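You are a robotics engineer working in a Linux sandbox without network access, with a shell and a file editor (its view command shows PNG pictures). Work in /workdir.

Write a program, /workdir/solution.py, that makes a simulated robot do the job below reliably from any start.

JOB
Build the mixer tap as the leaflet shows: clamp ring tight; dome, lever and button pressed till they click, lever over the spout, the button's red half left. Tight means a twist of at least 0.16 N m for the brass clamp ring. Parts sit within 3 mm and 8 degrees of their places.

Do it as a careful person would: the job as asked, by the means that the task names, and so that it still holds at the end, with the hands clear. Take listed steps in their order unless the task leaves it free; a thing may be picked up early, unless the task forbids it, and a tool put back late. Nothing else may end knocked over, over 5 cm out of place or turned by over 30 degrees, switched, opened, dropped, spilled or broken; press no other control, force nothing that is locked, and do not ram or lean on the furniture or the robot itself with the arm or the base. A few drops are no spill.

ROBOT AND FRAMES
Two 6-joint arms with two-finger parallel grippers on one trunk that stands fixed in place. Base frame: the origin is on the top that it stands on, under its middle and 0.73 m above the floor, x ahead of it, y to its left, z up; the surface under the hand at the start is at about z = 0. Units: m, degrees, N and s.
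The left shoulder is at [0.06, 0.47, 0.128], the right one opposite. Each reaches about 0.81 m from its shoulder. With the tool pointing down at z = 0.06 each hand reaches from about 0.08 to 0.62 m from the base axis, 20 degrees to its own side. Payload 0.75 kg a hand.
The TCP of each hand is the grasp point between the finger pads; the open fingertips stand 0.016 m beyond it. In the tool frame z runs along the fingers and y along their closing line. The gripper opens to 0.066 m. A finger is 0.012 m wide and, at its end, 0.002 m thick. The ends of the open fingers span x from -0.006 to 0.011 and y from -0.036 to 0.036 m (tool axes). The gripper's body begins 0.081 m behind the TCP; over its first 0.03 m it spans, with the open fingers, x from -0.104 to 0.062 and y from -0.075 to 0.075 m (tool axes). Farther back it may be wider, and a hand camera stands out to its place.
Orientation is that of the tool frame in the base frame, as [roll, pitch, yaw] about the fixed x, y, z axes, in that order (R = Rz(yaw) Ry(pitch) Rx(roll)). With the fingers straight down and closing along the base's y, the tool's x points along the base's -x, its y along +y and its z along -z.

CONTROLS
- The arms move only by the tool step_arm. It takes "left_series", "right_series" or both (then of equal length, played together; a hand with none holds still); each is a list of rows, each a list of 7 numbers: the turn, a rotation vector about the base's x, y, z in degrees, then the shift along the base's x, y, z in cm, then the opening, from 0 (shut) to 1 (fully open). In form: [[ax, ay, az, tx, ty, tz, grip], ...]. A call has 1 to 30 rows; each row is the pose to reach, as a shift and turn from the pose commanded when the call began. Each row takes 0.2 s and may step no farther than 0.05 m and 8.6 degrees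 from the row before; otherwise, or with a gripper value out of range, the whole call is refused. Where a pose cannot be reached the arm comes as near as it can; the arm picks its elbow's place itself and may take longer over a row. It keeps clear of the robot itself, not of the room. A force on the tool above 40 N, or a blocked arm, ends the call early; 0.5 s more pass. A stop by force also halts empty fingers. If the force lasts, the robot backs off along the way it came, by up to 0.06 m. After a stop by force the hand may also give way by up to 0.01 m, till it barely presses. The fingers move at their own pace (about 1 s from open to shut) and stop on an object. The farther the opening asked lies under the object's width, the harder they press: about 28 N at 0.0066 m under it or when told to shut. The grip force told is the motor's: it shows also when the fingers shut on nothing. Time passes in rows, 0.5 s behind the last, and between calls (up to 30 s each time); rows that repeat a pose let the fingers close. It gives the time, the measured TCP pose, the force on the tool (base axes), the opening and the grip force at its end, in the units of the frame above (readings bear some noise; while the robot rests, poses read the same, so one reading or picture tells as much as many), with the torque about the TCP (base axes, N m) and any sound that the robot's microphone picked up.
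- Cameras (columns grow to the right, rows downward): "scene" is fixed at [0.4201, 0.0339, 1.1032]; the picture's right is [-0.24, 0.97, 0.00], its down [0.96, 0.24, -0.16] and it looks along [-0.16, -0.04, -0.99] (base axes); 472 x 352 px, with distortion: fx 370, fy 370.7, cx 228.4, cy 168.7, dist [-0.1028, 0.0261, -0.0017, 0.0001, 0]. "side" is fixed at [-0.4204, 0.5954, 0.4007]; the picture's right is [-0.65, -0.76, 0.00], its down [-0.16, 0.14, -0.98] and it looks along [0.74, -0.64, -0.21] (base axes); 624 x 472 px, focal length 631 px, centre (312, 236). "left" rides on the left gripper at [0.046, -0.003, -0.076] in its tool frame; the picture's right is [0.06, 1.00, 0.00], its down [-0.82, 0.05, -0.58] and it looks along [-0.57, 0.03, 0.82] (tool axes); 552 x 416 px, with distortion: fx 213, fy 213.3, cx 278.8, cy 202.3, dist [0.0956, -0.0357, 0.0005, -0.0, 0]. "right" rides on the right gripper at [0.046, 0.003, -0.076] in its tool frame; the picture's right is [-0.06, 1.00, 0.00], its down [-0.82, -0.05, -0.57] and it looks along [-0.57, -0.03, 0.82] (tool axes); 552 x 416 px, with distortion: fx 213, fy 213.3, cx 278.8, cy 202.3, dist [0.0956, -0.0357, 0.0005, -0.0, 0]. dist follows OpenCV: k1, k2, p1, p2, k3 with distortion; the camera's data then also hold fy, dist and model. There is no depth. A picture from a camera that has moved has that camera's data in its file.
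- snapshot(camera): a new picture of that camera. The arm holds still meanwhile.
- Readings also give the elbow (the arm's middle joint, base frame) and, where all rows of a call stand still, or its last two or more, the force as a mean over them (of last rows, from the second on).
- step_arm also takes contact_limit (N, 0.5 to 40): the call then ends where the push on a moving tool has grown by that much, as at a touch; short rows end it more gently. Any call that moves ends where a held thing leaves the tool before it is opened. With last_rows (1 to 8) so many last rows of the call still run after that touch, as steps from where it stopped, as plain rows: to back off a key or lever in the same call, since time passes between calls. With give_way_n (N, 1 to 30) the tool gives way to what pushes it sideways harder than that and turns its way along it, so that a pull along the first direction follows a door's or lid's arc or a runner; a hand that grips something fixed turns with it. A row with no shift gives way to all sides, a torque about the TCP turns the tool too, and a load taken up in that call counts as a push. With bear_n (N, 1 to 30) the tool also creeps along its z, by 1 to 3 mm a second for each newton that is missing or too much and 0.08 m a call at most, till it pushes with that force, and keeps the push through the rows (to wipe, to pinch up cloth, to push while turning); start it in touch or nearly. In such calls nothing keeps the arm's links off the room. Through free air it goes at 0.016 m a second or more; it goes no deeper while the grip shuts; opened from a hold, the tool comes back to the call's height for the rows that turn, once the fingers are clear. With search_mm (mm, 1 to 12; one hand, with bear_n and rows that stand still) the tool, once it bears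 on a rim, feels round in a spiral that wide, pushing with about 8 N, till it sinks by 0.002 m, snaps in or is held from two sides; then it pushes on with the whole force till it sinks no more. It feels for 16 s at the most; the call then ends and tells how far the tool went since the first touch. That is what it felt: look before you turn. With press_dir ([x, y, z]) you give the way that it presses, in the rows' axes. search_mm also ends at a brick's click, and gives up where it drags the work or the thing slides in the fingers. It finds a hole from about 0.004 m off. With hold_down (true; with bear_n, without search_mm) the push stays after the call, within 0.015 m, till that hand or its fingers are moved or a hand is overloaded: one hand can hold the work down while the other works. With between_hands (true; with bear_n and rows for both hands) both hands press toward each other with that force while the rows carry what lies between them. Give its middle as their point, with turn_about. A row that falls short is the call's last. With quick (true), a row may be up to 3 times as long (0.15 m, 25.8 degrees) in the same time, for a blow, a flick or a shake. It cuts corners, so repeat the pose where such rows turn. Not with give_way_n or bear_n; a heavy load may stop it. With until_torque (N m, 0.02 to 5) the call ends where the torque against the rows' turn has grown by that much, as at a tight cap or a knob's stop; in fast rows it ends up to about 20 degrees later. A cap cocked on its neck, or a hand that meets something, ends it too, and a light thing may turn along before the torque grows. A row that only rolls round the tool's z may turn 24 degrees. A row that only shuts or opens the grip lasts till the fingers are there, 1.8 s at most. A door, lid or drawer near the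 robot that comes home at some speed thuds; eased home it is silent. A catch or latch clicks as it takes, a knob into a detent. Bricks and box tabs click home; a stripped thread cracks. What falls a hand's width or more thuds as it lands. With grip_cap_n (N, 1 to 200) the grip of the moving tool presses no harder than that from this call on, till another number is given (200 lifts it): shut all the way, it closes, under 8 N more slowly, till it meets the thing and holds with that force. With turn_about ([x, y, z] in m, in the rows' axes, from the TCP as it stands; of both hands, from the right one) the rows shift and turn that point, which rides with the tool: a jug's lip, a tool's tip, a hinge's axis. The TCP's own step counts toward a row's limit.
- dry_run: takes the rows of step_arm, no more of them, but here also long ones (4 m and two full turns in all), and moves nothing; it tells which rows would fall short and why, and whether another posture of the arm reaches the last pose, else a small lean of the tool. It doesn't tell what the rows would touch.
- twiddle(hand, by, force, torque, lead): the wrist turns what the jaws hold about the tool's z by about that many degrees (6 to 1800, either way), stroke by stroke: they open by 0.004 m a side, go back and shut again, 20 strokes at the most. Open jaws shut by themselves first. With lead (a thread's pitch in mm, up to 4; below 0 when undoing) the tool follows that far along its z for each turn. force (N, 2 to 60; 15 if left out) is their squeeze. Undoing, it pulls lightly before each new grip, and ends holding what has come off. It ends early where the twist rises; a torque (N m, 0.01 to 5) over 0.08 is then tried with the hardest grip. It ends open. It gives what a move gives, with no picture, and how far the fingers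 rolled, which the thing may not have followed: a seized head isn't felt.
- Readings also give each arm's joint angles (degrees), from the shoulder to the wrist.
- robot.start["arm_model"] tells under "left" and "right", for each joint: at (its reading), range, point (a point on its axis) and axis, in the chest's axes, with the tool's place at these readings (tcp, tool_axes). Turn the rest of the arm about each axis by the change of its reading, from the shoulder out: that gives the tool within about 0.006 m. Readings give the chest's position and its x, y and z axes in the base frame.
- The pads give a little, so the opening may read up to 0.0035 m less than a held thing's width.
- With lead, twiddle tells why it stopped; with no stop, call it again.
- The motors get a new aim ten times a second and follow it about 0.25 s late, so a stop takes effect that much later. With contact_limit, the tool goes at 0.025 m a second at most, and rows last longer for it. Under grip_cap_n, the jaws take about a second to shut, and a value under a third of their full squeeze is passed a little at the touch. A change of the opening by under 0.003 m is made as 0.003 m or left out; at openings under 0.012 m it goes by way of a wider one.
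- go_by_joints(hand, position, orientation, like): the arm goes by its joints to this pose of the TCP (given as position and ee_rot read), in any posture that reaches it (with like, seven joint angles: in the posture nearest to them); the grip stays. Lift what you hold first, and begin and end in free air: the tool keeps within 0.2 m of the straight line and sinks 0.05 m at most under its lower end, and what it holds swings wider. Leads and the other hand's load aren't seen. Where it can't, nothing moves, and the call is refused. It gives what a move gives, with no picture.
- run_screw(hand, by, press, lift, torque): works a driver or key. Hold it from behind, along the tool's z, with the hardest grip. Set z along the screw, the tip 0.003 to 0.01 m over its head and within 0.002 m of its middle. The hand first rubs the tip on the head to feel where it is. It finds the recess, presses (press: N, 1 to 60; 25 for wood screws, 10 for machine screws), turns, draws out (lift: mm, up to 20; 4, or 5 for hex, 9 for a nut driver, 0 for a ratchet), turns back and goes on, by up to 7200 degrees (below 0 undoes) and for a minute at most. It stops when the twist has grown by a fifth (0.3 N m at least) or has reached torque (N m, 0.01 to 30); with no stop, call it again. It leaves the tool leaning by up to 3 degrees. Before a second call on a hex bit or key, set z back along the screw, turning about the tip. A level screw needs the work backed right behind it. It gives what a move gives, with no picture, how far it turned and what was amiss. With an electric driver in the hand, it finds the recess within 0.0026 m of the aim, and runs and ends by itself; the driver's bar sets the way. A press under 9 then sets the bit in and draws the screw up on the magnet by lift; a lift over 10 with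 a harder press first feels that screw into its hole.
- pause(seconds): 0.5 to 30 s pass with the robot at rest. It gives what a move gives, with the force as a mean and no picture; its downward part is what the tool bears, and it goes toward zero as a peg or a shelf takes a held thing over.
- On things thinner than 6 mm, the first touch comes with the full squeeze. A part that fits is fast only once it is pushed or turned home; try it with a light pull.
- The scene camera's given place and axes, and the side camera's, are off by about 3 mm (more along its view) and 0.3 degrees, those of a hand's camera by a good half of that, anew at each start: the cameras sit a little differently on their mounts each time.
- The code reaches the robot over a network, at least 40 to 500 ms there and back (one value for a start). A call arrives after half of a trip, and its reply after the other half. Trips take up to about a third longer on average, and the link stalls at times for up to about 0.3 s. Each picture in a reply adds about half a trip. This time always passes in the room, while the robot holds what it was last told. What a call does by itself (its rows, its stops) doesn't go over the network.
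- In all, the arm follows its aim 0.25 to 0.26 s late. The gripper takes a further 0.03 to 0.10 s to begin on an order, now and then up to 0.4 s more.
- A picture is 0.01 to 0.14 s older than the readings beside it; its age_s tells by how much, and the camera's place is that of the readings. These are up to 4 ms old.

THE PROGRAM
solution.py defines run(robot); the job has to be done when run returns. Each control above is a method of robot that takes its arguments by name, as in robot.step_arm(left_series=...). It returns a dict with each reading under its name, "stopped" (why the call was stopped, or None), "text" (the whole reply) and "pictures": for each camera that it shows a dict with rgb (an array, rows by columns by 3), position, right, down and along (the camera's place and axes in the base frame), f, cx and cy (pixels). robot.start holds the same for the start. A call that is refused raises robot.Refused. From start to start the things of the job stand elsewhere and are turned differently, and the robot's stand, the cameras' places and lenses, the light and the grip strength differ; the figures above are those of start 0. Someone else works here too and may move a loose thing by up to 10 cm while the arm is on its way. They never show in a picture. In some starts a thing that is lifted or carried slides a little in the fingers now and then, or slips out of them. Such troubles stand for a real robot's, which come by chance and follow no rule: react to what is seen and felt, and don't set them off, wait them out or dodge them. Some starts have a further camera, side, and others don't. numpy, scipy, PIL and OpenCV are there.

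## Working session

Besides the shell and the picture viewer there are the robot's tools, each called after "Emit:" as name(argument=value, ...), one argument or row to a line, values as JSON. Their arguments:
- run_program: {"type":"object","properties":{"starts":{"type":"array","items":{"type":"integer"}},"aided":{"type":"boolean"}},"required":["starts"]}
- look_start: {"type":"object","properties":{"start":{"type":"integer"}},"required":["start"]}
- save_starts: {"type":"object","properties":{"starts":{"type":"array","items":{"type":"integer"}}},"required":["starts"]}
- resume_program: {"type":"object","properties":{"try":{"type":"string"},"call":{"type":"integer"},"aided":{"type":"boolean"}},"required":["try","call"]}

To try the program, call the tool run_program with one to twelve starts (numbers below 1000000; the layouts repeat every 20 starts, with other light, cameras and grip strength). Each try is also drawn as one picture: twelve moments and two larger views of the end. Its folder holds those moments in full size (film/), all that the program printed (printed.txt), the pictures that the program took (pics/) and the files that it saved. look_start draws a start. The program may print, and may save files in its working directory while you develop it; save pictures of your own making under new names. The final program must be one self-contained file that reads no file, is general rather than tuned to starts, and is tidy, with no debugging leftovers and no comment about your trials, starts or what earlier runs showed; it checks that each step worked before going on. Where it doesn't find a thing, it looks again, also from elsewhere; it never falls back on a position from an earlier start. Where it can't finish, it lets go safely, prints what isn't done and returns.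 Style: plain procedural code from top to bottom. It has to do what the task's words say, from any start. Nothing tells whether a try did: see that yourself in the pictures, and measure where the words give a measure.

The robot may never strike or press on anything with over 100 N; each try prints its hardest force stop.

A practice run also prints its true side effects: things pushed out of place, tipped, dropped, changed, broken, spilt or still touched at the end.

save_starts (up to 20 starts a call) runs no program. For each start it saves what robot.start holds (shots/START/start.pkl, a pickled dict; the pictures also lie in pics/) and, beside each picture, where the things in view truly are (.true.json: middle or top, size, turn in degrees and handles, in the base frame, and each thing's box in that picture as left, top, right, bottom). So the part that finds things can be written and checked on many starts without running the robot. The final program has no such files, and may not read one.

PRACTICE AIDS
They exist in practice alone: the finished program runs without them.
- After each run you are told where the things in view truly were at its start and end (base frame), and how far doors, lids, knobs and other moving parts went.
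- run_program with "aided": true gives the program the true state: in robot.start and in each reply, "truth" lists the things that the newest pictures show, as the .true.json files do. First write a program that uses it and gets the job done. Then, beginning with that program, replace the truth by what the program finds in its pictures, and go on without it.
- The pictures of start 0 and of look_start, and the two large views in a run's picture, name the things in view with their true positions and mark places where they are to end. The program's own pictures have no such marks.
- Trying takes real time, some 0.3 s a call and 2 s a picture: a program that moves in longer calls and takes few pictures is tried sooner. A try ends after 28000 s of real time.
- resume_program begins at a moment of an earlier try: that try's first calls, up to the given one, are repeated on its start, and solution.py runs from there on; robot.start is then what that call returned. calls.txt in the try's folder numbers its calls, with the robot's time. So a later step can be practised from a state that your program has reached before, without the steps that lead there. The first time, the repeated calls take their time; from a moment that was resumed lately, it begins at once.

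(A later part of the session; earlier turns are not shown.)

```bash
cd /workdir && ls && wc -l dev/*.py && cat mk.sh && cat dev/a_core.py
```

```text
H.pkl
S.pkl
ba0.py
ba1.py
dev
dims.py
ed.py
fing.py
fit0.py
fr.py
fr2.py
fr3.py
geo.py
lg.py
m1.py
mk.sh
mont.py
old
ov.py
pics
res.py
runs
shots
solution.py
start0
sv.py
t1.py
t10.py
t11.py
t11b.py
t12.py
t13.py
t14.py
t15.py
t2.py
t3.py
t4.py
t5.py
t6.py
t7.py
t8.py
t9.py
tr.sh
ut.py
v
x0.py
x1.py
x2.py
x3.py
   527 dev/a_core.py
   162 dev/b_model.py
    54 dev/c_motion.py
   177 dev/d_plan.py
   275 dev/e_find.py
   698 dev/g_steps.py
    38 dev/m1.py
    32 dev/m2.py
    75 dev/z_dbg.py
  2038 total
#!/bin/bash
cat dev/[a-y]_*.py dev/z_dbg.py "$@" > solution.py
"""Builds the mixer tap: seal, cartridge, clamp ring, dome, limiter ring, lever, button, rod.

Lengths are in metres and poses are 4 x 4 matrices. Each arm first calibrates itself against the
tap's board, so that a "pose" below is where the hand truly is, not where its motors read it.
"""
from collections import Counter

import cv2
import numpy as np
from scipy import ndimage
from scipy.spatial.transform import Rotation

MM = 0.001
DEG = np.pi / 180
DOWN = np.diag([-1.0, 1.0, -1.0, 1.0])


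class Setback(Exception):
    """A step went wrong in a way that calls for looking again and starting it afresh."""


# ---------------------------------------------------------------- geometry

def shift(x=0.0, y=0.0, z=0.0):
    pose = np.eye(4)
    pose[:3, 3] = x, y, z
    return pose


def turn(vector):
    pose = np.eye(4)
    pose[:3, :3] = cv2.Rodrigues(np.array(vector, float))[0]
    return pose


def spin(angle):
    return turn([0, 0, angle])


def inverse(pose):
    return np.linalg.inv(pose)


def apply(pose, points):
    return np.asarray(points) @ pose[:3, :3].T + pose[:3, 3]


def nudged(pose, step):
    """The pose shifted by step[:3] and turned about its own origin by step[3:]."""
    out = turn(step[3:]) @ pose
    out[:3, 3] = pose[:3, 3] + step[:3]
    return out


def difference(pose, start):
    """The step that nudges start into pose."""
    vector = Rotation.from_matrix(pose[:3, :3] @ start[:3, :3].T).as_rotvec()
    return np.r_[pose[:3, 3] - start[:3, 3], vector]


def wrapped(angle, period=2 * np.pi):
    return (angle + period / 2) % period - period / 2


def heading(pose):
    """The turn about the vertical, of an upright part or of a hand that points down."""
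    return np.arctan2(-pose[0, 1], pose[1, 1])


def tilt(pose):
    return np.arccos(np.clip(pose[2, 2], -1, 1))


def raised(pose, rise):
    return shift(0, 0, rise) @ pose


def at_height(pose, height):
    return raised(pose, height - pose[2, 3])


def apart(pose, other):
    return np.hypot(*(pose - other)[:2, 3])


def hand_down(point, yaw):
    return shift(*point) @ spin(yaw) @ DOWN


# ---------------------------------------------------------------- the arms' kinematics

JOINTS = [0, 1, 3, 4, 5, 6]
PLAY = np.array([0.15, 0.55, 0.42, 0.2, 0.2, 0.2]) * DEG   # how far a moving joint trails its aim
STIFFNESS = np.array([43.0, 265.0, 227.0, 10.0, 37.0, 10.4])   # N m per radian
TOUCH = 4.0   # a push above this, in N, is more than friction
# What an arm calibrates, with the spread expected: joint offsets (6), bending of shoulder and
# elbow (2), the camera's place on the hand (6), and the arm's x, y and turn about the tap (3).
SPREAD = np.r_[np.array([0.5, 0.4, 0.6, 1.5, 1.5, 2.5, 0.3, 0.3]) * DEG,
               [2 * MM] * 3, [0.2 * DEG] * 3, 10 * MM, 10 * MM, 1.5 * DEG]


def new_arm(robot, name, tap):
    start = robot.start
    model = start["arm_model"][name]
    chest = np.array(start["chest position"])
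    axes = np.array(model["axis"], float)[JOINTS]
    home = shift(*(chest + model["tcp"]))
    home[:3, :3] = Rotation.from_matrix(np.array(model["tool_axes"]).T).as_matrix()
    arm = dict(robot=robot, name=name, side=1 if name == "left" else -1, home=home,
               axes=axes / np.linalg.norm(axes, axis=1)[:, None],
               points=np.array(model["point"])[JOINTS] + chest,
               at=np.array(model["at"])[JOINTS] * DEG,
               limits=np.array(model["range"])[JOINTS] * DEG,
               lag=np.zeros(6), grip=1.0, fix=np.zeros(len(SPREAD)), doubt=np.diag(SPREAD ** 2),
               tap=tap, clicks=0, held=None, parked=False)
    arm["limits"][4, 0] = 18 * DEG   # the wrist is kept bent, clear of its singular posture
    take_readings(arm, start)
    arm["mount"] = inverse(arm["read"]) @ stated_pose(start["pictures"][name])
    return arm


def take_readings(arm, reply):
    name = arm["name"]
    arm["read"] = shift(*reply[name + "_position"])
    arm["read"][:3, :3] = Rotation.from_euler("xyz", reply[name + "_ee_rot"], degrees=True).as_matrix()
    arm["joints"] = np.array(reply[name + "_joint angles"])[JOINTS] * DEG
    arm["width"] = reply[name + "_width"]
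    arm["push"] = reply[name + "_contact_force"][2]
    arm["twist"] = reply[name + "_torque"][2]
    heard = str(reply.get("heard") or "")
    arm["clicks"] += heard.count("snap") + heard.count("click") - heard.count("pop")


def forward(arm, joints):
    """The tool's pose at these joint angles, and its Jacobian."""
    chain, axes, points = np.eye(4), [], []
    for axis, point, angle in zip(arm["axes"], arm["points"], joints - arm["at"]):
        axes.append(chain[:3, :3] @ axis)
        points.append(apply(chain, point))
        link = turn(axis * angle)
        link[:3, 3] = point - link[:3, :3] @ point
        chain = chain @ link
    tool = chain @ arm["home"]
    return tool, np.hstack([np.cross(axes, tool[:3, 3] - points), axes]).T


def solve_joints(arm, pose, joints):
    """The joint angles for a pose, found from a guess; None where there are none."""
    for _ in range(25):
        tool, jacobian = forward(arm, joints)
        error = difference(pose, tool)
        if np.abs(error).max() < 1e-5:
            return joints
        step = np.linalg.solve(jacobian.T @ jacobian + 1e-7 * np.eye(6), jacobian.T @ error)
        joints = joints + step * min(1.0, 0.5 / np.abs(step).max())
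    return None


def reach_out(joints):
    """How level the upper arm and the forearm lie, which is what bends them."""
    return np.sin(joints[1] + 11.3 * DEG), np.sin(joints[1] + joints[2])


def joint_error(joints, fix):
    upper, fore = reach_out(joints)
    return fix[:6] + [0, fix[6] * upper, fix[7] * fore, 0, 0, 0]


def sag(joints):
    upper, fore = reach_out(joints)
    return np.array([0, 0.8 * upper + 0.45 * fore, 0.45 * fore, 0, 0, 0]) * DEG


def footing(arm, fix):
    """How the arm as a whole stands off its nominal place."""
    return nudged(arm["tap"], np.r_[fix[14:16], 0, 0, 0, fix[16]]) @ inverse(arm["tap"])


def true_pose(arm, read=None, joints=None, fix=None):
    """Where the tool truly is at a reading (the newest, if none is given)."""
    read = arm["read"] if read is None else read
    joints = arm["joints"] if joints is None else joints
    fix = arm["fix"] if fix is None else fix
    bent = forward(arm, joints + joint_error(joints, fix))[0]
    return footing(arm, fix) @ bent @ inverse(forward(arm, joints)[0]) @ read


def to_wrist(arm, pose):
    return apply(pose, [0, 0, -0.2]) - arm["points"][1]


def bearing(arm, point):
    """The direction of a point from the shoulder, which is the hand's yaw at no roll."""
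    return np.arctan2(point[1] - arm["points"][1][1], point[0] - arm["points"][1][0])


def joints_for(arm, pose, margin=2 * DEG):
    """The joint readings that put the tool truly at this pose; None if it is out of reach."""
    pose = inverse(footing(arm, arm["fix"])) @ pose
    away = to_wrist(arm, pose)
    swing = -arm["side"] * np.arctan2(away[1], away[0])
    roll = wrapped(swing + arm["side"] * heading(pose))
    joints = solve_joints(arm, pose, np.array([swing, 0.4, 1.2, 0.0, 1.55, roll]))
    if joints is None:
        return None
    joints = joints - joint_error(joints, arm["fix"])
    joints[5] = wrapped(joints[5])
    low, high = arm["limits"].T
    return joints if np.all(joints > low + margin) and np.all(joints < high - margin) else None


# ---------------------------------------------------------------- moving

def play_rows(arm, steps, **options):
    """Sends steps (shift and turn from the present aim); False if the twist asked for ends them."""
    rows = [[*map(float, step[3:] / DEG), *map(float, step[:3] * 100), float(arm["grip"])]
            for step in np.array(steps, float)]
    reply = arm["robot"].step_arm(**{arm["name"] + "_series": rows}, **options)
    take_readings(arm, reply)
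    stop = reply["stopped"] or ("out of reach" if "out of reach" in reply["text"] else None)
    if stop:
        arm["lag"] = np.zeros(6)
        if "until_torque" not in options:
            raise Setback(stop)
    return not stop


def fine_joints(arm):
    """The joint angles worked out from the pose, which is read more finely than they are."""
    joints = solve_joints(arm, arm["read"], arm["joints"])
    return arm["joints"] if joints is None else joints


def way_between(arm, first, last, count):
    """Poses from one posture to another: the wrist swings round the shoulder and the TCP rises evenly."""
    ends = [forward(arm, joints)[0] for joints in (first, last)]
    radii = [np.hypot(*to_wrist(arm, end)[:2]) for end in ends]
    poses = []
    for share in np.linspace(0, 1, count + 1):
        blend = np.array([1 - share, share])
        pose = forward(arm, blend @ [first, last])[0]
        away = to_wrist(arm, pose)[:2]
        pose[:2, 3] += away * (blend @ radii / np.hypot(*away) - 1)
        poses.append(at_height(pose, blend @ [end[2, 3] for end in ends]))
    return poses


def drive(arm, goal, pace=0.022, load=0.0, **options):
    """Takes the joints to these readings, aiming past them by their play, their sag and what
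    they yield to a downward push of load newtons."""
    before = fine_joints(arm)
    moving = (np.abs(goal - before) > 0.04 * DEG) | (load > 0)
    first = before + arm["lag"] - sag(before)
    beyond = -load * forward(arm, goal)[1][2] / STIFFNESS if load else PLAY * np.sign(goal - before)
    last = np.where(moving, goal + beyond - sag(goal), first)
    rough = way_between(arm, first, last, 8)
    legs = np.array([difference(b, a) for a, b in zip(rough, rough[1:])])
    count = 1 + int(8 * max(np.linalg.norm(legs[:, :3], axis=1).max() / pace,
                            np.linalg.norm(legs[:, 3:], axis=1).max() / (8 * DEG)))
    poses = way_between(arm, first, last, count)
    for begin in range(0, count, 30):
        if not play_rows(arm, [difference(pose, poses[begin]) for pose in poses[begin + 1:begin + 31]], **options):
            return False
    after = fine_joints(arm)
    arm["lag"] = last + sag(after) - after
    if load == 0 and arm["push"] < TOUCH:
        trailing = PLAY * np.sign(after - before)
        arm["lag"] = np.where(np.abs(after - before) > 2 * DEG,
                              np.clip(arm["lag"], trailing - 0.1 * DEG, trailing + 0.1 * DEG),
                              np.clip(arm["lag"], -PLAY - 0.1 * DEG, PLAY + 0.1 * DEG))
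    return True


def move(arm, pose, pace, load=0.0):
    goal = joints_for(arm, pose)
    if goal is None:
        raise Setback("out of reach")
    drive(arm, goal, pace, load)


def ease_off(arm):
    """Aims the joints at where they are, so that the hand presses on nothing."""
    for _ in range(3):
        aim = fine_joints(arm) - sag(arm["joints"])
        pose, jacobian = forward(arm, aim)
        step = difference(pose, forward(arm, aim + arm["lag"])[0])
        play_rows(arm, [step / 3, step * 2 / 3, step])
        if arm["push"] < TOUCH:
            break
        arm["lag"] = -arm["push"] * jacobian[2] / STIFFNESS
    arm["lag"] = np.zeros(6)


def set_grip(arm, width, **options):
    arm["grip"] = float(np.clip(width / 0.066, 0, 1))
    play_rows(arm, np.zeros((2, 6)), **options)


# ---------------------------------------------------------------- cameras

def stated_pose(picture):
    pose = shift(*picture["position"])
    axes = np.array([picture["right"], picture["down"], picture["along"]], float)
    pose[:3, :3] = Rotation.from_matrix(axes.T).as_matrix()
    return pose


def as_view(picture):
    return dict(rgb=np.asarray(picture["rgb"], np.float32), pose=stated_pose(picture),
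                focal=np.array([picture["f"], picture.get("fy", picture["f"])]),
                centre=np.array([picture["cx"], picture["cy"]]) - 0.5,
                dist=np.array(picture.get("dist", np.zeros(5)), float))


def camera_pose(arm, view, fix):
    return true_pose(arm, view["read"], view["joints"], fix) @ nudged(arm["mount"], fix[8:14])


def hand_view(arm, picture):
    view = as_view(picture)
    view.update(read=view["pose"] @ inverse(arm["mount"]), joints=arm["joints"], width=arm["width"])
    place_view(arm, view)
    return view


def place_view(arm, view, pose=None):
    view["pose"] = camera_pose(arm, view, arm["fix"]) if pose is None else pose
    view["tool"] = view["pose"] @ inverse(nudged(arm["mount"], arm["fix"][8:14]))


def look(arm):
    return hand_view(arm, arm["robot"].snapshot(camera=arm["name"])["pictures"][arm["name"]])


def project(view, points, pose=None):
    """The pixels of points; far outside the picture for those that the lens cannot see."""
    local = apply(inverse(view["pose"] if pose is None else pose), points)
    depth = np.maximum(local[..., 2], 1e-6)
    x, y = local[..., 0] / depth, local[..., 1] / depth
    k1, k2, p1, p2, k3 = view["dist"]
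    square = np.minimum(x * x + y * y, 3.0)
    gain = 1 + square * (k1 + square * (k2 + square * k3))
    bent = np.stack([x * gain + 2 * p1 * x * y + p2 * (square + 2 * x * x),
                     y * gain + 2 * p2 * x * y + p1 * (square + 2 * y * y)], -1)
    return np.where((square < 3.0)[..., None], bent * view["focal"] + view["centre"], -999.0)


def sight_lines(view, pixels):
    (fx, fy), (cx, cy) = view["focal"], view["centre"]
    matrix = np.array([[fx, 0, cx], [0, fy, cy], [0, 0, 1]])
    flat = cv2.undistortPoints(np.array(pixels, float).reshape(-1, 1, 2), matrix, view["dist"])[:, 0]
    return np.c_[flat, np.ones(len(flat))] @ view["pose"][:3, :3].T


def on_level(view, pixels, height):
    lines, origin = sight_lines(view, pixels), view["pose"][:3, 3]
    return origin + lines * (height - origin[2]) / lines[:, 2:]


def sample(image, pixels):
    """The image's values at a two-dimensional array of pixels; NaN outside it."""
    pixels = pixels.astype(np.float32)
    return cv2.remap(image, pixels[..., 0], pixels[..., 1], cv2.INTER_LINEAR,
                     borderMode=cv2.BORDER_CONSTANT, borderValue=(np.nan,) * 3)


def edge_normals(view, points, tangents, pose=None):
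    pixels = project(view, points, pose)
    along = project(view, points + 1e-4 * tangents, pose) - pixels
    along /= np.linalg.norm(along, axis=1)[:, None] + 1e-12
    return pixels, np.c_[along[:, 1], -along[:, 0]]


def profiles(image, pixels, normals, reach):
    """The image along each normal, in steps of half a pixel."""
    offsets = np.arange(-reach, reach + 0.1, 0.5)
    spots = pixels[:, None] + offsets[:, None] * normals[:, None]
    aside = np.c_[-normals[:, 1], normals[:, 0]][:, None]
    return offsets, sum(sample(image, spots + k * aside) for k in (-1, 0, 1)) / 3


def peaks(offsets, strength):
    """Where each profile is strongest, to a fraction of a step, and how strong."""
    best = np.clip(strength.argmax(1), 1, len(offsets) - 2)
    a, b, c = (strength[np.arange(len(best)), best + k] for k in (-1, 0, 1))
    return offsets[best] + 0.5 * np.clip(0.5 * (a - c) / np.minimum(a - 2 * b + c, -1e-9), -1, 1), b


def robust_step(slopes, errors, noise, reach, prior, so_far):
    """A least-squares step that disregards stray edges; also its information and residuals."""
    step = np.zeros(slopes.shape[1])
    for scale in reach * np.array([0.6, 0.4, 0.25, 0.18, 0.18]):
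        weights = (1 + ((errors - slopes @ step) / max(scale, 0.6)) ** 2) ** -2.0 / noise ** 2
        information = slopes.T @ (slopes * weights[:, None])
        step = np.linalg.solve(information + prior, slopes.T @ (weights * errors) - prior @ so_far)
    return step, information, errors - slopes @ step


def segment(a, b, count):
    a, b = np.array(a, float), np.array(b, float)
    parts = (np.arange(count) + 0.5) / count
    return np.c_[a + parts[:, None] * (b - a), np.tile((b - a) / np.linalg.norm(b - a), (count, 1))]


# ---------------------------------------------------------------- calibration on the tap's board

# The tap's frame lies on its axis at table height, with the spout along -x.
BOARD_X, BOARD_Y, BOARD_TOP = (-0.105, 0.065), (-0.1, 0.1), 0.018


def board_outline(eye):
    """Points and tangents of the board's outline as seen from eye, in the tap's frame."""
    (x0, x1), (y0, y1) = BOARD_X, BOARD_Y
    sides = [((x0, y0), (x1, y0), eye[1] > y0), ((x1, y0), (x1, y1), eye[0] < x1),
             ((x1, y1), (x0, y1), eye[1] < y1), ((x0, y1), (x0, y0), eye[0] > x0)]
    edges = np.vstack([segment([*a, BOARD_TOP * top], [*b, BOARD_TOP * top], 55) for a, b, top in sides])
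    return edges[:, :3], edges[:, 3:]


def warmth(rgb):
    return (rgb[..., 0] - rgb[..., 2]) / (rgb[..., 0] + rgb[..., 2] + 30)


def fit_board(view, guess, doubt):
    """The camera's pose in the tap's frame from the board's edges, the information in them, the
    pull that they exert against the guess, and how many edge points agree."""
    pose, prior = guess, np.linalg.inv(doubt)
    for stage, reach in enumerate([None, 7, 4, 3]):
        points, tangents = board_outline(pose[:3, 3])
        pixels, normals = edge_normals(view, points, tangents, pose)
        slopes = np.stack([((project(view, points, nudged(pose, step)) - pixels) * normals).sum(1) / 1e-6
                           for step in 1e-6 * np.eye(6)], 1)
        reach = reach or 40
        offsets, colour = profiles(view["rgb"], pixels, normals, reach + 4)
        warm = warmth(ndimage.uniform_filter1d(np.nan_to_num(colour), 3, 1))
        light = colour[..., :2].mean(2)
        strength = np.nan_to_num(ndimage.gaussian_filter1d(light, 1.5, 1, order=1))
        strength *= ((np.roll(warm, -6, 1) > 0.13) & (np.roll(warm, 6, 1) < np.roll(warm, -6, 1) - 0.17)
                     & (np.roll(colour[..., 2], 5, 1) > 0.42 * np.roll(colour[..., 2], -5, 1))
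                     & (np.abs(offsets) <= reach))
        if stage == 0:
            broad = ndimage.gaussian_filter1d(np.clip(strength, 0, 2), 4, 1)
            tries = np.random.default_rng(0).multivariate_normal(np.zeros(6), 2 * doubt, 4000)
            index = np.clip(np.rint((tries @ slopes.T - offsets[0]) * 2), 0, len(offsets) - 1).astype(int)
            pose = nudged(pose, tries[broad[np.arange(len(points)), index].sum(1).argmax()])
            continue
        errors, height = peaks(offsets, strength)
        seen = height > 1
        step, information, left = robust_step(slopes[seen], errors[seen], 0.6, reach, prior,
                                              difference(pose, guess))
        pose = nudged(pose, step)
    return pose, information, prior @ difference(pose, guess), int((np.abs(left) < 0.7).sum())


JITTER = np.diag(np.r_[[0.35 * MM] * 3, [0.1 * DEG] * 3] ** 2)   # what calibration leaves unexplained


def camera_at_tap(arm, view, fix):
    """The camera's pose in the tap's frame by the calibration, and its slopes."""
    def pose_at(values):
        return inverse(arm["tap"]) @ camera_pose(arm, view, values)
    pose = pose_at(fix)
    return pose, np.array([difference(pose_at(fix + step), pose) for step in 1e-5 * np.eye(len(fix))]).T / 1e-5


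def learn(arm, slopes, information, pull):
    """A Kalman update of the arm's calibration."""
    arm["doubt"] = np.linalg.inv(np.linalg.inv(arm["doubt"]) + slopes.T @ information @ slopes)
    arm["fix"] = arm["fix"] + arm["doubt"] @ slopes.T @ pull


def sight_board(arm, view, slack=1.0, calibrate=True):
    """Places the view by the board in it and improves the calibration; False if it is not seen."""
    guess, slopes = camera_at_tap(arm, view, arm["fix"])
    pose, information, pull, count = fit_board(view, guess, slopes @ arm["doubt"] @ slopes.T + JITTER * slack ** 2)
    if count < 35:
        return False
    if calibrate:
        soften = np.linalg.inv(np.eye(6) + information @ JITTER)
        learn(arm, slopes, soften @ information, soften @ (information @ difference(pose, guess) + pull))
    place_view(arm, view, arm["tap"] @ pose)
    return True


# The outline of the shut finger on the tool's +y side, as its camera sees it.
FINGER = np.array([[15.6, 17.6, -20], [8.5, 0.3, 16.6], [-1.4, -0.1, 15.6], [-20, 5.2, -35]]) * MM
FINGERTIP = 0.016   # beyond the TCP


def finger_corners(width):
    return [(FINGER + [0, width / 2, 0]) * [1, side, 1] for side in (1, -1)]


def sight_fingers(arm, view):
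    """Calibrates the camera's place on the hand by the fingers' outline."""
    one, other = finger_corners(view["width"])
    edges = np.vstack([segment(a, b, count)[1:-1] for corners in (one, other[::-1])
                       for a, b, count in zip(corners, corners[1:], (14, 7, 14))])
    guess = pose = nudged(arm["mount"], arm["fix"][8:14])
    prior = np.linalg.inv(arm["doubt"][8:14, 8:14])
    for reach in (25, 10, 4, 3):
        pixels, normals = edge_normals(view, edges[:, :3], edges[:, 3:], pose)
        slopes = np.stack([((project(view, edges[:, :3], nudged(pose, step)) - pixels) * normals).sum(1) / 1e-6
                           for step in 1e-6 * np.eye(6)], 1)
        offsets, light = profiles(view["rgb"].mean(2), pixels, normals, reach + 3)
        strength = -np.nan_to_num(ndimage.gaussian_filter1d(light, 1.5, 1, order=1))
        errors, height = peaks(offsets, strength * (np.roll(light, -5, 1) < 50) * (np.abs(offsets) <= reach))
        seen = height > 1.5
        step, information, left = robust_step(slopes[seen], errors[seen], 0.7, reach, prior, difference(pose, guess))
        pose = nudged(pose, step)
    if (np.abs(left) < 0.7).sum() < 35:
        return False
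    learn(arm, np.eye(len(SPREAD))[8:14], information, (information + prior) @ difference(pose, guess))
    return True


def behind_fingers(view, pixels):
    """Which pixels of a hand's picture the fingers cover."""
    covered = np.zeros(pixels.shape[:-1], bool)
    for side, corners in zip((1, -1), finger_corners(view["width"])):
        outline = project(view, apply(view["tool"], corners))
        inside = np.ones_like(covered)
        for a, b in zip(outline, outline[1:]):
            inward = side * np.array([b[1] - a[1], a[0] - b[0]]) / np.linalg.norm(b - a)
            inside &= (pixels - a) @ inward > -2.5
        covered |= inside
    return covered
```

```bash
cd /workdir && cat dev/b_model.py
```

```text
# ---------------------------------------------------------------- the parts' shapes

# Colours. PLAIN is table or wood, SHINY grey or dark, PAINTED red or blue, and ANY what a mirror may show.
PLAIN, DARK, RED, BLUE, BRASS, GREY, SHINY, PAINTED, ANY = range(9)


def slab_corners(slab):
    return np.array([[side * half, y, z] for y, half, foot, top in slab
                     for side, z in ((-1, foot), (1, foot), (1, top), (-1, top))], float)


def shape(profile, slabs=(), lines=(), rests=((90, 0),), hole=ANY, fluke=0.16):
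    """A part in its own frame (on its axis, at its foot), from sizes in mm.

    profile: the closed outline that is spun round the axis, as (radius, height, colour of the face
    that follows, whether the corner shows as an edge); slabs: square pieces along y, as a colour and
    two sections (y, half width, foot, top); lines: further straight edges; rests: how it can lie
    when it has fallen, as degrees about y and about its axis; hole: the colour seen through it;
    fluke: by how much a wrong fit can beat the right one."""
    solid = np.zeros((480, 140), np.uint8)
    cv2.fillPoly(solid, [np.rint(np.array(profile)[:, :2] * 4).astype(np.int32)], 1)
    edges, walls, faces, colours = [], [], [], []
    angles = np.linspace(0, 2 * np.pi, 25)
    rim = np.c_[np.cos(angles), np.sin(angles), 0 * angles]
    for (radius, height, colour, sharp), (next_radius, next_height, _, _) in zip(profile, profile[1:] + profile[:1]):
        if sharp:
            angles = np.linspace(0, 2 * np.pi, int(16 + 2.2 * radius), endpoint=False)
            cos, sin, zero = np.cos(angles), np.sin(angles), 0 * angles
            edges.append(np.c_[radius * cos, radius * sin, height + zero, -sin, cos, zero])
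        if radius == next_radius > 0 and next_height > height:
            walls.append((radius, height, next_height))
        one, other = rim * radius + [0, 0, height], rim * next_radius + [0, 0, next_height]
        for k in range(24 if radius or next_radius else 0):
            faces.append([one[k], one[k + 1], other[k + 1], other[k]])
            colours.append(colour)
    lines = list(lines)
    for colour, *sections in slabs:
        corners = slab_corners(sections)
        for k in range(4):
            after = (k + 1) % 4
            lines += [corners[[k, after]], corners[[k + 4, after + 4]], corners[[k, k + 4]]]
            faces.append(corners[[k, k + 4, after + 4, after]])
        faces += [corners[:4], corners[:3:-1]]
        colours += [colour] * 6
    edges += [segment(a, b, 3 + int(np.linalg.norm(np.subtract(a, b)) / 3)) for a, b in lines]
    faces = np.array(faces) * MM
    return dict(solid=cv2.erode(solid, np.ones((3, 3), np.uint8)).astype(bool),
                edges=np.vstack(edges) * np.r_[[MM] * 3, [1] * 3], walls=np.array(walls) * MM,
                slabs=[np.array(sections) * MM for _, *sections in slabs], faces=faces,
                rests=np.array(rests) * DEG, hole=hole, fluke=fluke,
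                middle=np.array([0, 0, faces[..., 2].max() / 2]), colours=np.array(colours), corners=np.unique(faces.reshape(-1, 3).round(5), axis=0))


BODY = shape([(0, 18, ANY, 0), (27.5, 18, ANY, 0), (27.5, 100, GREY, 1), (21, 100, BRASS, 0), (21, 112, BRASS, 1),
              (18, 112, BRASS, 1), (18, 82, BRASS, 0), (0, 82, BRASS, 0)])
SEAL = shape([(10.3, 0, DARK, 1), (16.7, 0, DARK, 1), (16.7, 8, DARK, 1), (10.3, 8, DARK, 1)], fluke=0.5)
CARTRIDGE = shape([(0, 0, BLUE, 0), (17.5, 0, BLUE, 1), (17.5, 8.4, GREY, 1), (17.5, 31.2, GREY, 1),
                   (12.1, 31.2, GREY, 0), (12.1, 43.4, GREY, 1), (0, 43.4, GREY, 0)],
                  [(GREY, (-4.5, 4.5, 43.4, 62), (4.5, 4.5, 43.4, 62)), (BLUE, (17.3, 3, 0, 20), (20.5, 3, 0, 20))],
                  rests=((90, -45),))
RING = shape([(21.3, 0, BRASS, 1), (24, 0, BRASS, 1), (24, 19.5, BRASS, 1), (12.5, 20, BRASS, 1),
              (12.5, 16, BRASS, 0), (21.3, 16, BRASS, 1)], rests=((90, 0), (180, 0)), hole=DARK)
DOME = shape([(25, 0, GREY, 1), (27, 0, ANY, 1), (27, 28, GREY, 1), (20.8, 35, GREY, 1),
              (14.7, 35, SHINY, 1), (14.7, 33, GREY, 0), (25, 27, SHINY, 1)], rests=((90, 0), (180, 0)), hole=DARK)
LIMITER = shape([(6.9, 0, RED, 1), (11.8, 0, RED, 1), (11.8, 9, RED, 1), (6.9, 9, RED, 1)], fluke=0.32)
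LEVER = shape([(0, 9, SHINY, 0), (7, 9, GREY, 1), (18, 9, SHINY, 0), (18, 0, GREY, 1), (22, 0, ANY, 1), (22, 21.3, GREY, 1),
               (20, 24, GREY, 1), (8.4, 24, ANY, 1), (8.4, 30, GREY, 1), (5.5, 30, GREY, 1), (4.3, 28.8, ANY, 1),
               (4.3, 24, ANY, 0), (0, 24, GREY, 0)], [(GREY, (-84, 7.2, 25, 28.4), (-20, 8.2, 18, 22))],
              rests=((90, 10), (90, 170), (146, 3), (146, 177), (180, 0)), fluke=0.24)
BUTTON = shape([(0, 0, GREY, 0), (3.2, 0, SHINY, 1), (3.2, 5.8, GREY, 1), (9, 5.8, ANY, 1), (9, 13, GREY, 1),
                (8, 14, BLUE, 1), (0, 14, BLUE, 0)], lines=[((0, -7, 14), (0, 0, 14)), ((0, 0, 14), (0, 7, 14))] * 2,
               rests=((45, 0), (90, 0), (180, 0)), fluke=0.4)
BUTTON["colours"][(BUTTON["colours"] == BLUE) & (BUTTON["faces"][..., 0].mean(1) < 0)] = RED
ROD = shape([(0, 0, GREY, 0), (3, 0, ANY, 1), (3, 74, ANY, 0), (7, 77, ANY, 0), (7, 89, SHINY, 1), (0, 90, GREY, 0)],
            rests=((87, 0),), fluke=0.36)


def hidden_by(model, eye, points):
    """Which points the part hides from eye; all in the part's frame."""
    ways = eye - points
    ways /= np.linalg.norm(ways, axis=1)[:, None]
    probes = points[:, None] + np.geomspace(0.8 * MM, 0.09, 36)[:, None] * ways[:, None]
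    x, y, z = np.moveaxis(probes, -1, 0)
    rows, columns = np.rint(z * 4000).astype(int), np.rint(np.hypot(x, y) * 4000).astype(int)
    inside = (rows > 0) & model["solid"][np.clip(rows, 0, 479), np.minimum(columns, 139)]
    for slab in model["slabs"]:
        half, foot, top = (np.interp(y, slab[:, 0], slab[:, k], left=0, right=0) for k in (1, 2, 3))
        inside |= (np.abs(x) < half - 0.1 * MM) & (z > foot + 0.1 * MM) & (z < top - 0.1 * MM)
    return inside.any(1)


def visible_edges(view, model, pose):
    """Points and tangents, in the part's frame, of the edges that the view shows."""
    eye = apply(inverse(pose), view["pose"][:3, 3])
    edges = [model["edges"]]
    for radius, foot, top in model["walls"]:
        if np.hypot(*eye[:2]) > 1.2 * radius:
            for sign in (-1, 1):
                angle = np.arctan2(eye[1], eye[0]) + sign * np.arccos(radius / np.hypot(*eye[:2]))
                x, y = radius * np.cos(angle), radius * np.sin(angle)
                edges.append(segment((x, y, foot), (x, y, top), 2 + int((top - foot) / (3 * MM))))
    edges = np.vstack(edges)
    edges = edges[~hidden_by(model, eye, edges[:, :3])]
    points = apply(pose, edges[:, :3])
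    beyond = apply(inverse(view["tool"]), points)[:, 2] > FINGERTIP
    hidden = beyond & behind_fingers(view, project(view, points))
    for other, place in view.get("in the way", []):
        hidden |= hidden_by(other, apply(inverse(place), view["pose"][:3, 3]), apply(inverse(place), points))
    return edges[~hidden, :3], edges[~hidden, 3:]


def edge_strength(view, pixels, normals, reach):
    offsets, colour = profiles(view["rgb"], pixels, normals, reach + 2)
    slope = ndimage.gaussian_filter1d(colour, 1.5, 1, order=1)
    strength = np.linalg.norm(slope, axis=2) / np.sqrt((colour.mean(2) + 20) / 100)
    return offsets[4:-4], np.nan_to_num(strength[:, 4:-4])


def leeway(shifts, turns, frame=np.eye(4)):
    """The spread of a pose along and about a frame's axes, from millimetres and degrees."""
    return np.kron(np.eye(2), frame[:3, :3]) * np.r_[np.multiply(shifts, MM), np.multiply(turns, DEG)]


def fit_part(view, model, guess, spread, pivot=0.0):
    """The part's pose from its edges in a hand's view, and the share of the edges that agree.

    spread is that of the guess, whose turns are about the point at height pivot on the axis."""
    about = shift(0, 0, pivot)
    pose, prior, share = guess, np.linalg.inv(spread @ spread.T), 0.0
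    for reach in (20, 8, 3, 2):
        points, tangents = visible_edges(view, model, pose)
        if len(points) < 12:
            return guess, 0.0
        pixels, normals = edge_normals(view, apply(pose, points), tangents @ pose[:3, :3].T)
        slopes = np.stack([((project(view, apply(nudged(pose @ about, step) @ inverse(about), points)) - pixels)
                            * normals).sum(1) / 1e-6 for step in 1e-6 * np.eye(6)], 1)
        offsets, strength = edge_strength(view, pixels, normals, reach)
        so_far = difference(pose @ about, guess @ about)
        if reach > 3:
            broad = ndimage.gaussian_filter1d(np.sqrt(np.minimum(strength, 16)), reach / 8, 1)
            tries = np.random.default_rng(0).normal(size=(3000, 6)) @ spread.T * reach / 18
            index = np.clip(np.rint((tries @ slopes.T - offsets[0]) * 2), 0, len(offsets) - 1).astype(int)
            oddness = ((tries + so_far) @ prior * (tries + so_far)).sum(1)
            step = tries[(broad[np.arange(len(points)), index].mean(1) - 0.015 * oddness).argmax()]
        else:
            errors, height = peaks(offsets, strength * np.exp(-0.25 * (offsets / reach) ** 2))
            seen = height > 1.5
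            step, _, left = robust_step(slopes[seen], errors[seen], 1.2, reach, prior, so_far)
            share = (np.abs(left) < 0.8).sum() / max(12, (strength.max(1) > 0).sum())
        pose = nudged(pose @ about, step) @ inverse(about)
    return pose, share


def best_fit(view, model, guess, spread, other_guesses, wider, pivot=0.0):
    """The fit near the guess, unless a wider search finds a clearly better one."""
    def merit(fit):
        return fit[1] + likeness(view, model, fit[0], margin=False)[0][0]
    near = fit_part(view, model, guess, spread, pivot)
    far = max((fit_part(view, model, other, wider, pivot) for other in other_guesses), key=merit, default=near)
    return far if merit(far) > merit(near) + model["fluke"] else near
```

```bash
cd /workdir && cat dev/c_motion.py dev/d_plan.py
```

```text
# ---------------------------------------------------------------- fine motion

def slopes_at(arm, point):
    """The joint angles, and the Jacobian of a point that rides with the tool."""
    joints = fine_joints(arm)
    jacobian = forward(arm, joints)[1]
    jacobian[:3] += np.cross(jacobian[3:].T, point - true_pose(arm)[:3, 3]).T
    return joints, jacobian


def settle(arm, goal, held=np.eye(4), near=0.6 * MM, level=1.2 * MM, tries=8):
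    """Brings the tool, or what it holds, close to a goal that lies a few millimetres off.

    Only the shoulder and the wrist move, since the other joints stick and then jump too far."""
    for _ in range(tries):
        now = true_pose(arm) @ held
        error = difference(goal, now)
        off_level = error[2] > level or error[2] < -level and arm["push"] < TOUCH
        if not off_level and (arm["push"] > TOUCH or np.hypot(*error[:2]) < near and abs(error[5]) < 1.2 * DEG):
            return
        joints, jacobian = slopes_at(arm, now[:3, 3])
        used, rows = ([1, 3, 4, 5], [0, 1, 2, 5]) if off_level else ([3, 4, 5], [0, 1, 5])
        step = np.zeros(6)
        step[used] = np.linalg.solve(jacobian[np.ix_(rows, used)], error[rows])
        drive(arm, joints + np.clip(step, -0.2, 0.2) * (np.abs(step) > 0.07 * DEG), 0.008)


def dip(arm, depth):
    """Lowers the tool by the shoulder alone, till it has sunk that far or meets something."""
    height = true_pose(arm)[2, 3] - depth
    for _ in range(8):
        left = true_pose(arm)[2, 3] - height
        if left < 0.5 * MM or arm["push"] > TOUCH:
            return
        joints, jacobian = slopes_at(arm, true_pose(arm)[:3, 3])
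        drive(arm, joints - np.eye(6)[1] * np.clip(left, 1.5 * MM, 3 * MM) / jacobian[2, 1], 0.002)


def sink(arm, goal, force):
    """Lowers the tool straight to the goal, but only till it pushes with that force or a catch clicks."""
    load, clicks, aside = 0.0, arm["clicks"], np.zeros(2)
    for _ in range(40):
        now = true_pose(arm)
        if now[2, 3] < goal[2, 3] + 1 * MM or arm["push"] > force or arm["clicks"] > clicks or load > force + 15:
            break
        if load == 0 and arm["push"] > TOUCH:
            load = arm["push"] + 4
        aside = np.clip(0.8 * aside + 0.5 * (goal - now)[:2, 3], -6 * MM, 6 * MM) * (load > 0)
        move(arm, shift(*aside) @ at_height(goal, max(goal[2, 3], now[2, 3] - (3 if load else 5) * MM)), 0.002, load)
        if load and true_pose(arm)[2, 3] > now[2, 3] - 1.5 * MM:
            load += 3
    ease_off(arm)


# ---------------------------------------------------------------- keeping clear

def block(frame, x, y, half_x, half_y, rounding, top):
    """An obstacle that stands on the table: a box with rounded corners."""
    return [*apply(frame, [x, y, 0])[:2], heading(frame), half_x, half_y, rounding, top]


def robot_blocks(arms):
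    """The table, the camera mast with its foot, and the arms' bases."""
    base = np.eye(4)
    return [block(base, 0, 0, 9, 9, 0, 0), block(base, 0, 0, 0, 0, 0.052, 0.06), block(base, 0, 0, 0, 0, 0.045, 0.11),
            block(base, -0.08, 0, 0.075, 0, 0.028, 1)] + [block(base, *arm["points"][0][:2], 0, 0, 0.1, 0.2) for arm in arms]


def tap_blocks(tap):
    """The board, the spout, the body, the rod's tube, and the wall behind the table."""
    return [block(tap, -0.02, 0, 0.085, 0.1, 0, BOARD_TOP), block(tap, -0.07, 0, 0.052, 0.016, 0, 0.085),
            block(tap, 0, 0, 0, 0, 0.0275, 0.1), block(tap, 0.05, 0, 0, 0, 0.007, 0.06),
            block(tap, 1.4, 0, 1, 9, 0, 9)]


def obstacles(room, without=None):
    blocks = room["fixtures"] + room["stands"]
    for name, pose in room["places"].items():
        if name != without:
            blocks += outline_blocks(PARTS[name]["model"], pose)
    return np.array(blocks)


def outline_blocks(model, pose):
    if tilt(pose) > 15 * DEG:
        corners = apply(pose, model["corners"])
        (x, y), (long, wide), angle = cv2.minAreaRect(corners[:, :2].astype(np.float32))
        return [[x, y, angle * DEG, long / 2, wide / 2, 0, corners[:, 2].max()]]
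    blocks = [block(pose, 0, 0, 0, 0, radius, pose[2, 3] + top + 3 * MM) for radius, _, top in model["walls"]]
    return blocks + [block(pose, 0, slab[:, 0].mean(), slab[:, 1].max(), np.ptp(slab[:, 0]) / 2, 0,
                           pose[2, 3] + slab[:, 3].max()) for slab in model["slabs"]]


def gaps(blocks, balls):
    """How near some balls (x, y, z, radius) come to each obstacle."""
    x, y, yaw, half_x, half_y, rounding, top = blocks.T
    east, north = balls[:, :1] - x, balls[:, 1:2] - y
    along = np.abs(east * np.cos(yaw) + north * np.sin(yaw)) - half_x
    across = np.abs(north * np.cos(yaw) - east * np.sin(yaw)) - half_y
    beside = np.hypot(np.maximum(along, 0), np.maximum(across, 0)) + np.minimum(np.maximum(along, across), 0)
    return (np.maximum(beside - rounding, balls[:, 2:3] - top) - balls[:, 3:]).min(0)


def hand_balls(width):
    """The hand as balls in the tool's frame."""
    balls = []
    for back in (0, 8, 16, 26, 38, 50, 65, 80):
        low, high, thick = (np.interp(back, [0, 50, 95], sizes) for sizes in ([-2, -24, -20], [9, 24, 20], [2, 23, 25]))
        balls += [[x, side * (width / MM / 2 + y), 16 - back, 0] for side in (-1, 1)
                  for x in (low, (low + high) / 2, high) for y in (0.1 * back, thick)]
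    balls += [[x, y, -96, 15] for x in (-12, 12) for y in range(-60, 61, 20)] + [[48, 0, -84, 15]]
    balls += [[x, y, -108, 20] for x in (-84, -55) for y in (-10, 10)] + [[0, 0, z, 42] for z in (-140, -180, -220)]
    return np.array(balls) * MM


def carried(balls, pose):
    return np.c_[apply(pose, balls[:, :3]), balls[:, 3]]


def strain(arm, blocks, balls, pose, rise):
    """How awkward it is to take this pose and rise from it; infinite where it can't be done."""
    stretch = max(np.linalg.norm(to_wrist(arm, raised(pose, up))) for up in (0, rise))
    if stretch > 0.595:
        return np.inf
    placed = carried(balls, pose)
    tips = balls[:, 2] > 0
    near_tips = gaps(blocks, placed[tips])
    near = min(gaps(blocks, placed[~tips]).min(), near_tips[blocks[:, 6] > placed[:, 2].min()].min(initial=1))
    if near_tips.min() < -0.5 * MM or near < 2 * MM:
        return np.inf
    joints = joints_for(arm, pose, 10 * DEG)
    if joints is None:
        return np.inf
    return (max(0, stretch - 0.56) / 0.025) ** 2 + (max(0, 0.02 - near) / 0.01) ** 2 \
        + (tilt(pose @ DOWN) / (28 * DEG)) ** 2 + (max(0, 60 - joints[4] / DEG) / 20) ** 2 + 0.3 * (joints[5] / np.pi) ** 2


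def easiest(room, without, widths, grips, source, goals, arms=None):
    """The least strain, and the arm, grip and goal that have it. Grips are tool poses in the part's frame;
    the source and each goal are a pose of the part and how far it has to rise there; widths are the
    openings at the source and at the goal."""
    blocks = obstacles(room, without)
    taking, leaving = (hand_balls(min(0.066, width)) for width in np.broadcast_to(widths, 2))
    best = (np.inf, None, None, None)
    for arm in arms or room["arms"]:
        known = {}
        for grip in grips:
            first = 0.4 * arm["parked"] + (strain(arm, blocks, taking, source[0] @ grip, source[1]) if source else 0)
            for goal, rise in goals:
                if first < best[0]:
                    key = tuple(np.rint((goal @ grip).ravel() * 999.7).astype(int))
                    if key not in known:
                        known[key] = strain(arm, blocks, leaving, goal @ grip, rise)
                    if first + known[key] < best[0]:
                        best = (first + known[key], arm, grip, goal)
    if best[1]: trace("plan", best[1]["name"], best[0], "lean", tilt(best[2] @ DOWN) / DEG, "yaws", source and heading(source[0] @ best[2]) / DEG, heading(best[3] @ best[2]) / DEG)
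    return best


def plan(*question):
    """The easiest arm, grip and goal, where there has to be one."""
    least, *best = easiest(*question)
    if least == np.inf:
        raise Setback("no hand can get at it")
    return best


def within_reach(arm, pose):
    """The pose, leaning outward as far as it takes to reach it in comfort."""
    towards = bearing(arm, pose[:3, 3])
    for _ in range(20):
        if np.linalg.norm(to_wrist(arm, pose)) < 0.578:
            break
        pose = nudged(pose, np.array([0, 0, 0, np.sin(towards), -np.cos(towards), 0]) * 2 * DEG)
    return pose


def drawn_in(arm, pose):
    """A pose high up between this one and the shoulder."""
    towards = bearing(arm, pose[:3, 3])
    out = pose.copy()
    out[:3, 3] = arm["points"][1] + [0.31 * np.cos(towards), 0.31 * np.sin(towards), 0.11]
    return out


def travel(room, arm, pose, without=None):
    """Moves the hand to a pose by a way that is clear, once the other hand is out of it."""
    for other in room["arms"]:
        if other is not arm and not other["parked"]:
            park(room, other)
    go_round(room, arm, pose, without)
    arm["parked"] = False


def go_round(room, arm, pose, without=None):
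    blocks, balls = obstacles(room, without), hand_balls(max(arm["width"], arm["grip"] * 0.066))
    if arm["held"]:
        corners = apply(arm["held"]["pose"], PARTS[arm["held"]["name"]]["model"]["corners"])
        balls = np.vstack([balls, np.c_[corners, np.zeros(len(corners))]])
    here = true_pose(arm)
    wanted = min(0.015, *(gaps(blocks, carried(balls, end)).min() - 2 * MM for end in (here, pose)))
    top = max(here[2, 3], pose[2, 3])
    leaving = [[], [at_height(here, top)], [at_height(here, top + 0.05)], [drawn_in(arm, here)],
               [raised(here, 0.05), drawn_in(arm, here)]]
    arriving = [[], [at_height(pose, top)], [at_height(pose, top + 0.05)], [drawn_in(arm, pose)],
                [drawn_in(arm, pose), raised(pose, 0.05)]]
    widest, best = min(wanted, 2 * MM) - 1e-6, None
    for i, k in sorted(np.ndindex(5, 5), key=sum):
        route = [fine_joints(arm)] + [joints_for(arm, within_reach(arm, stop)) for stop in leaving[i] + arriving[k]]
        route.append(joints_for(arm, pose))
        if any(joints is None for joints in route):
            continue
        gap = min(gaps(blocks, carried(balls, true_pose(arm, read, a + (b - a) * count / 16))).min()
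                  for a, b in zip(route, route[1:]) for count, read in enumerate(way_between(arm, a, b, 16)))
        if gap > widest:
            widest, best = gap, route
        if gap >= wanted:
            break
    if best is None:
        raise Setback("no clear way")
    for joints in best[1:]:
        drive(arm, joints)


def park(room, arm):
    arm["grip"] = 1.0
    point = arm["points"][1] + [0.27, -0.03 * arm["side"], 0.14]
    go_round(room, arm, hand_down(point, bearing(arm, point)))
    arm["parked"] = True
```

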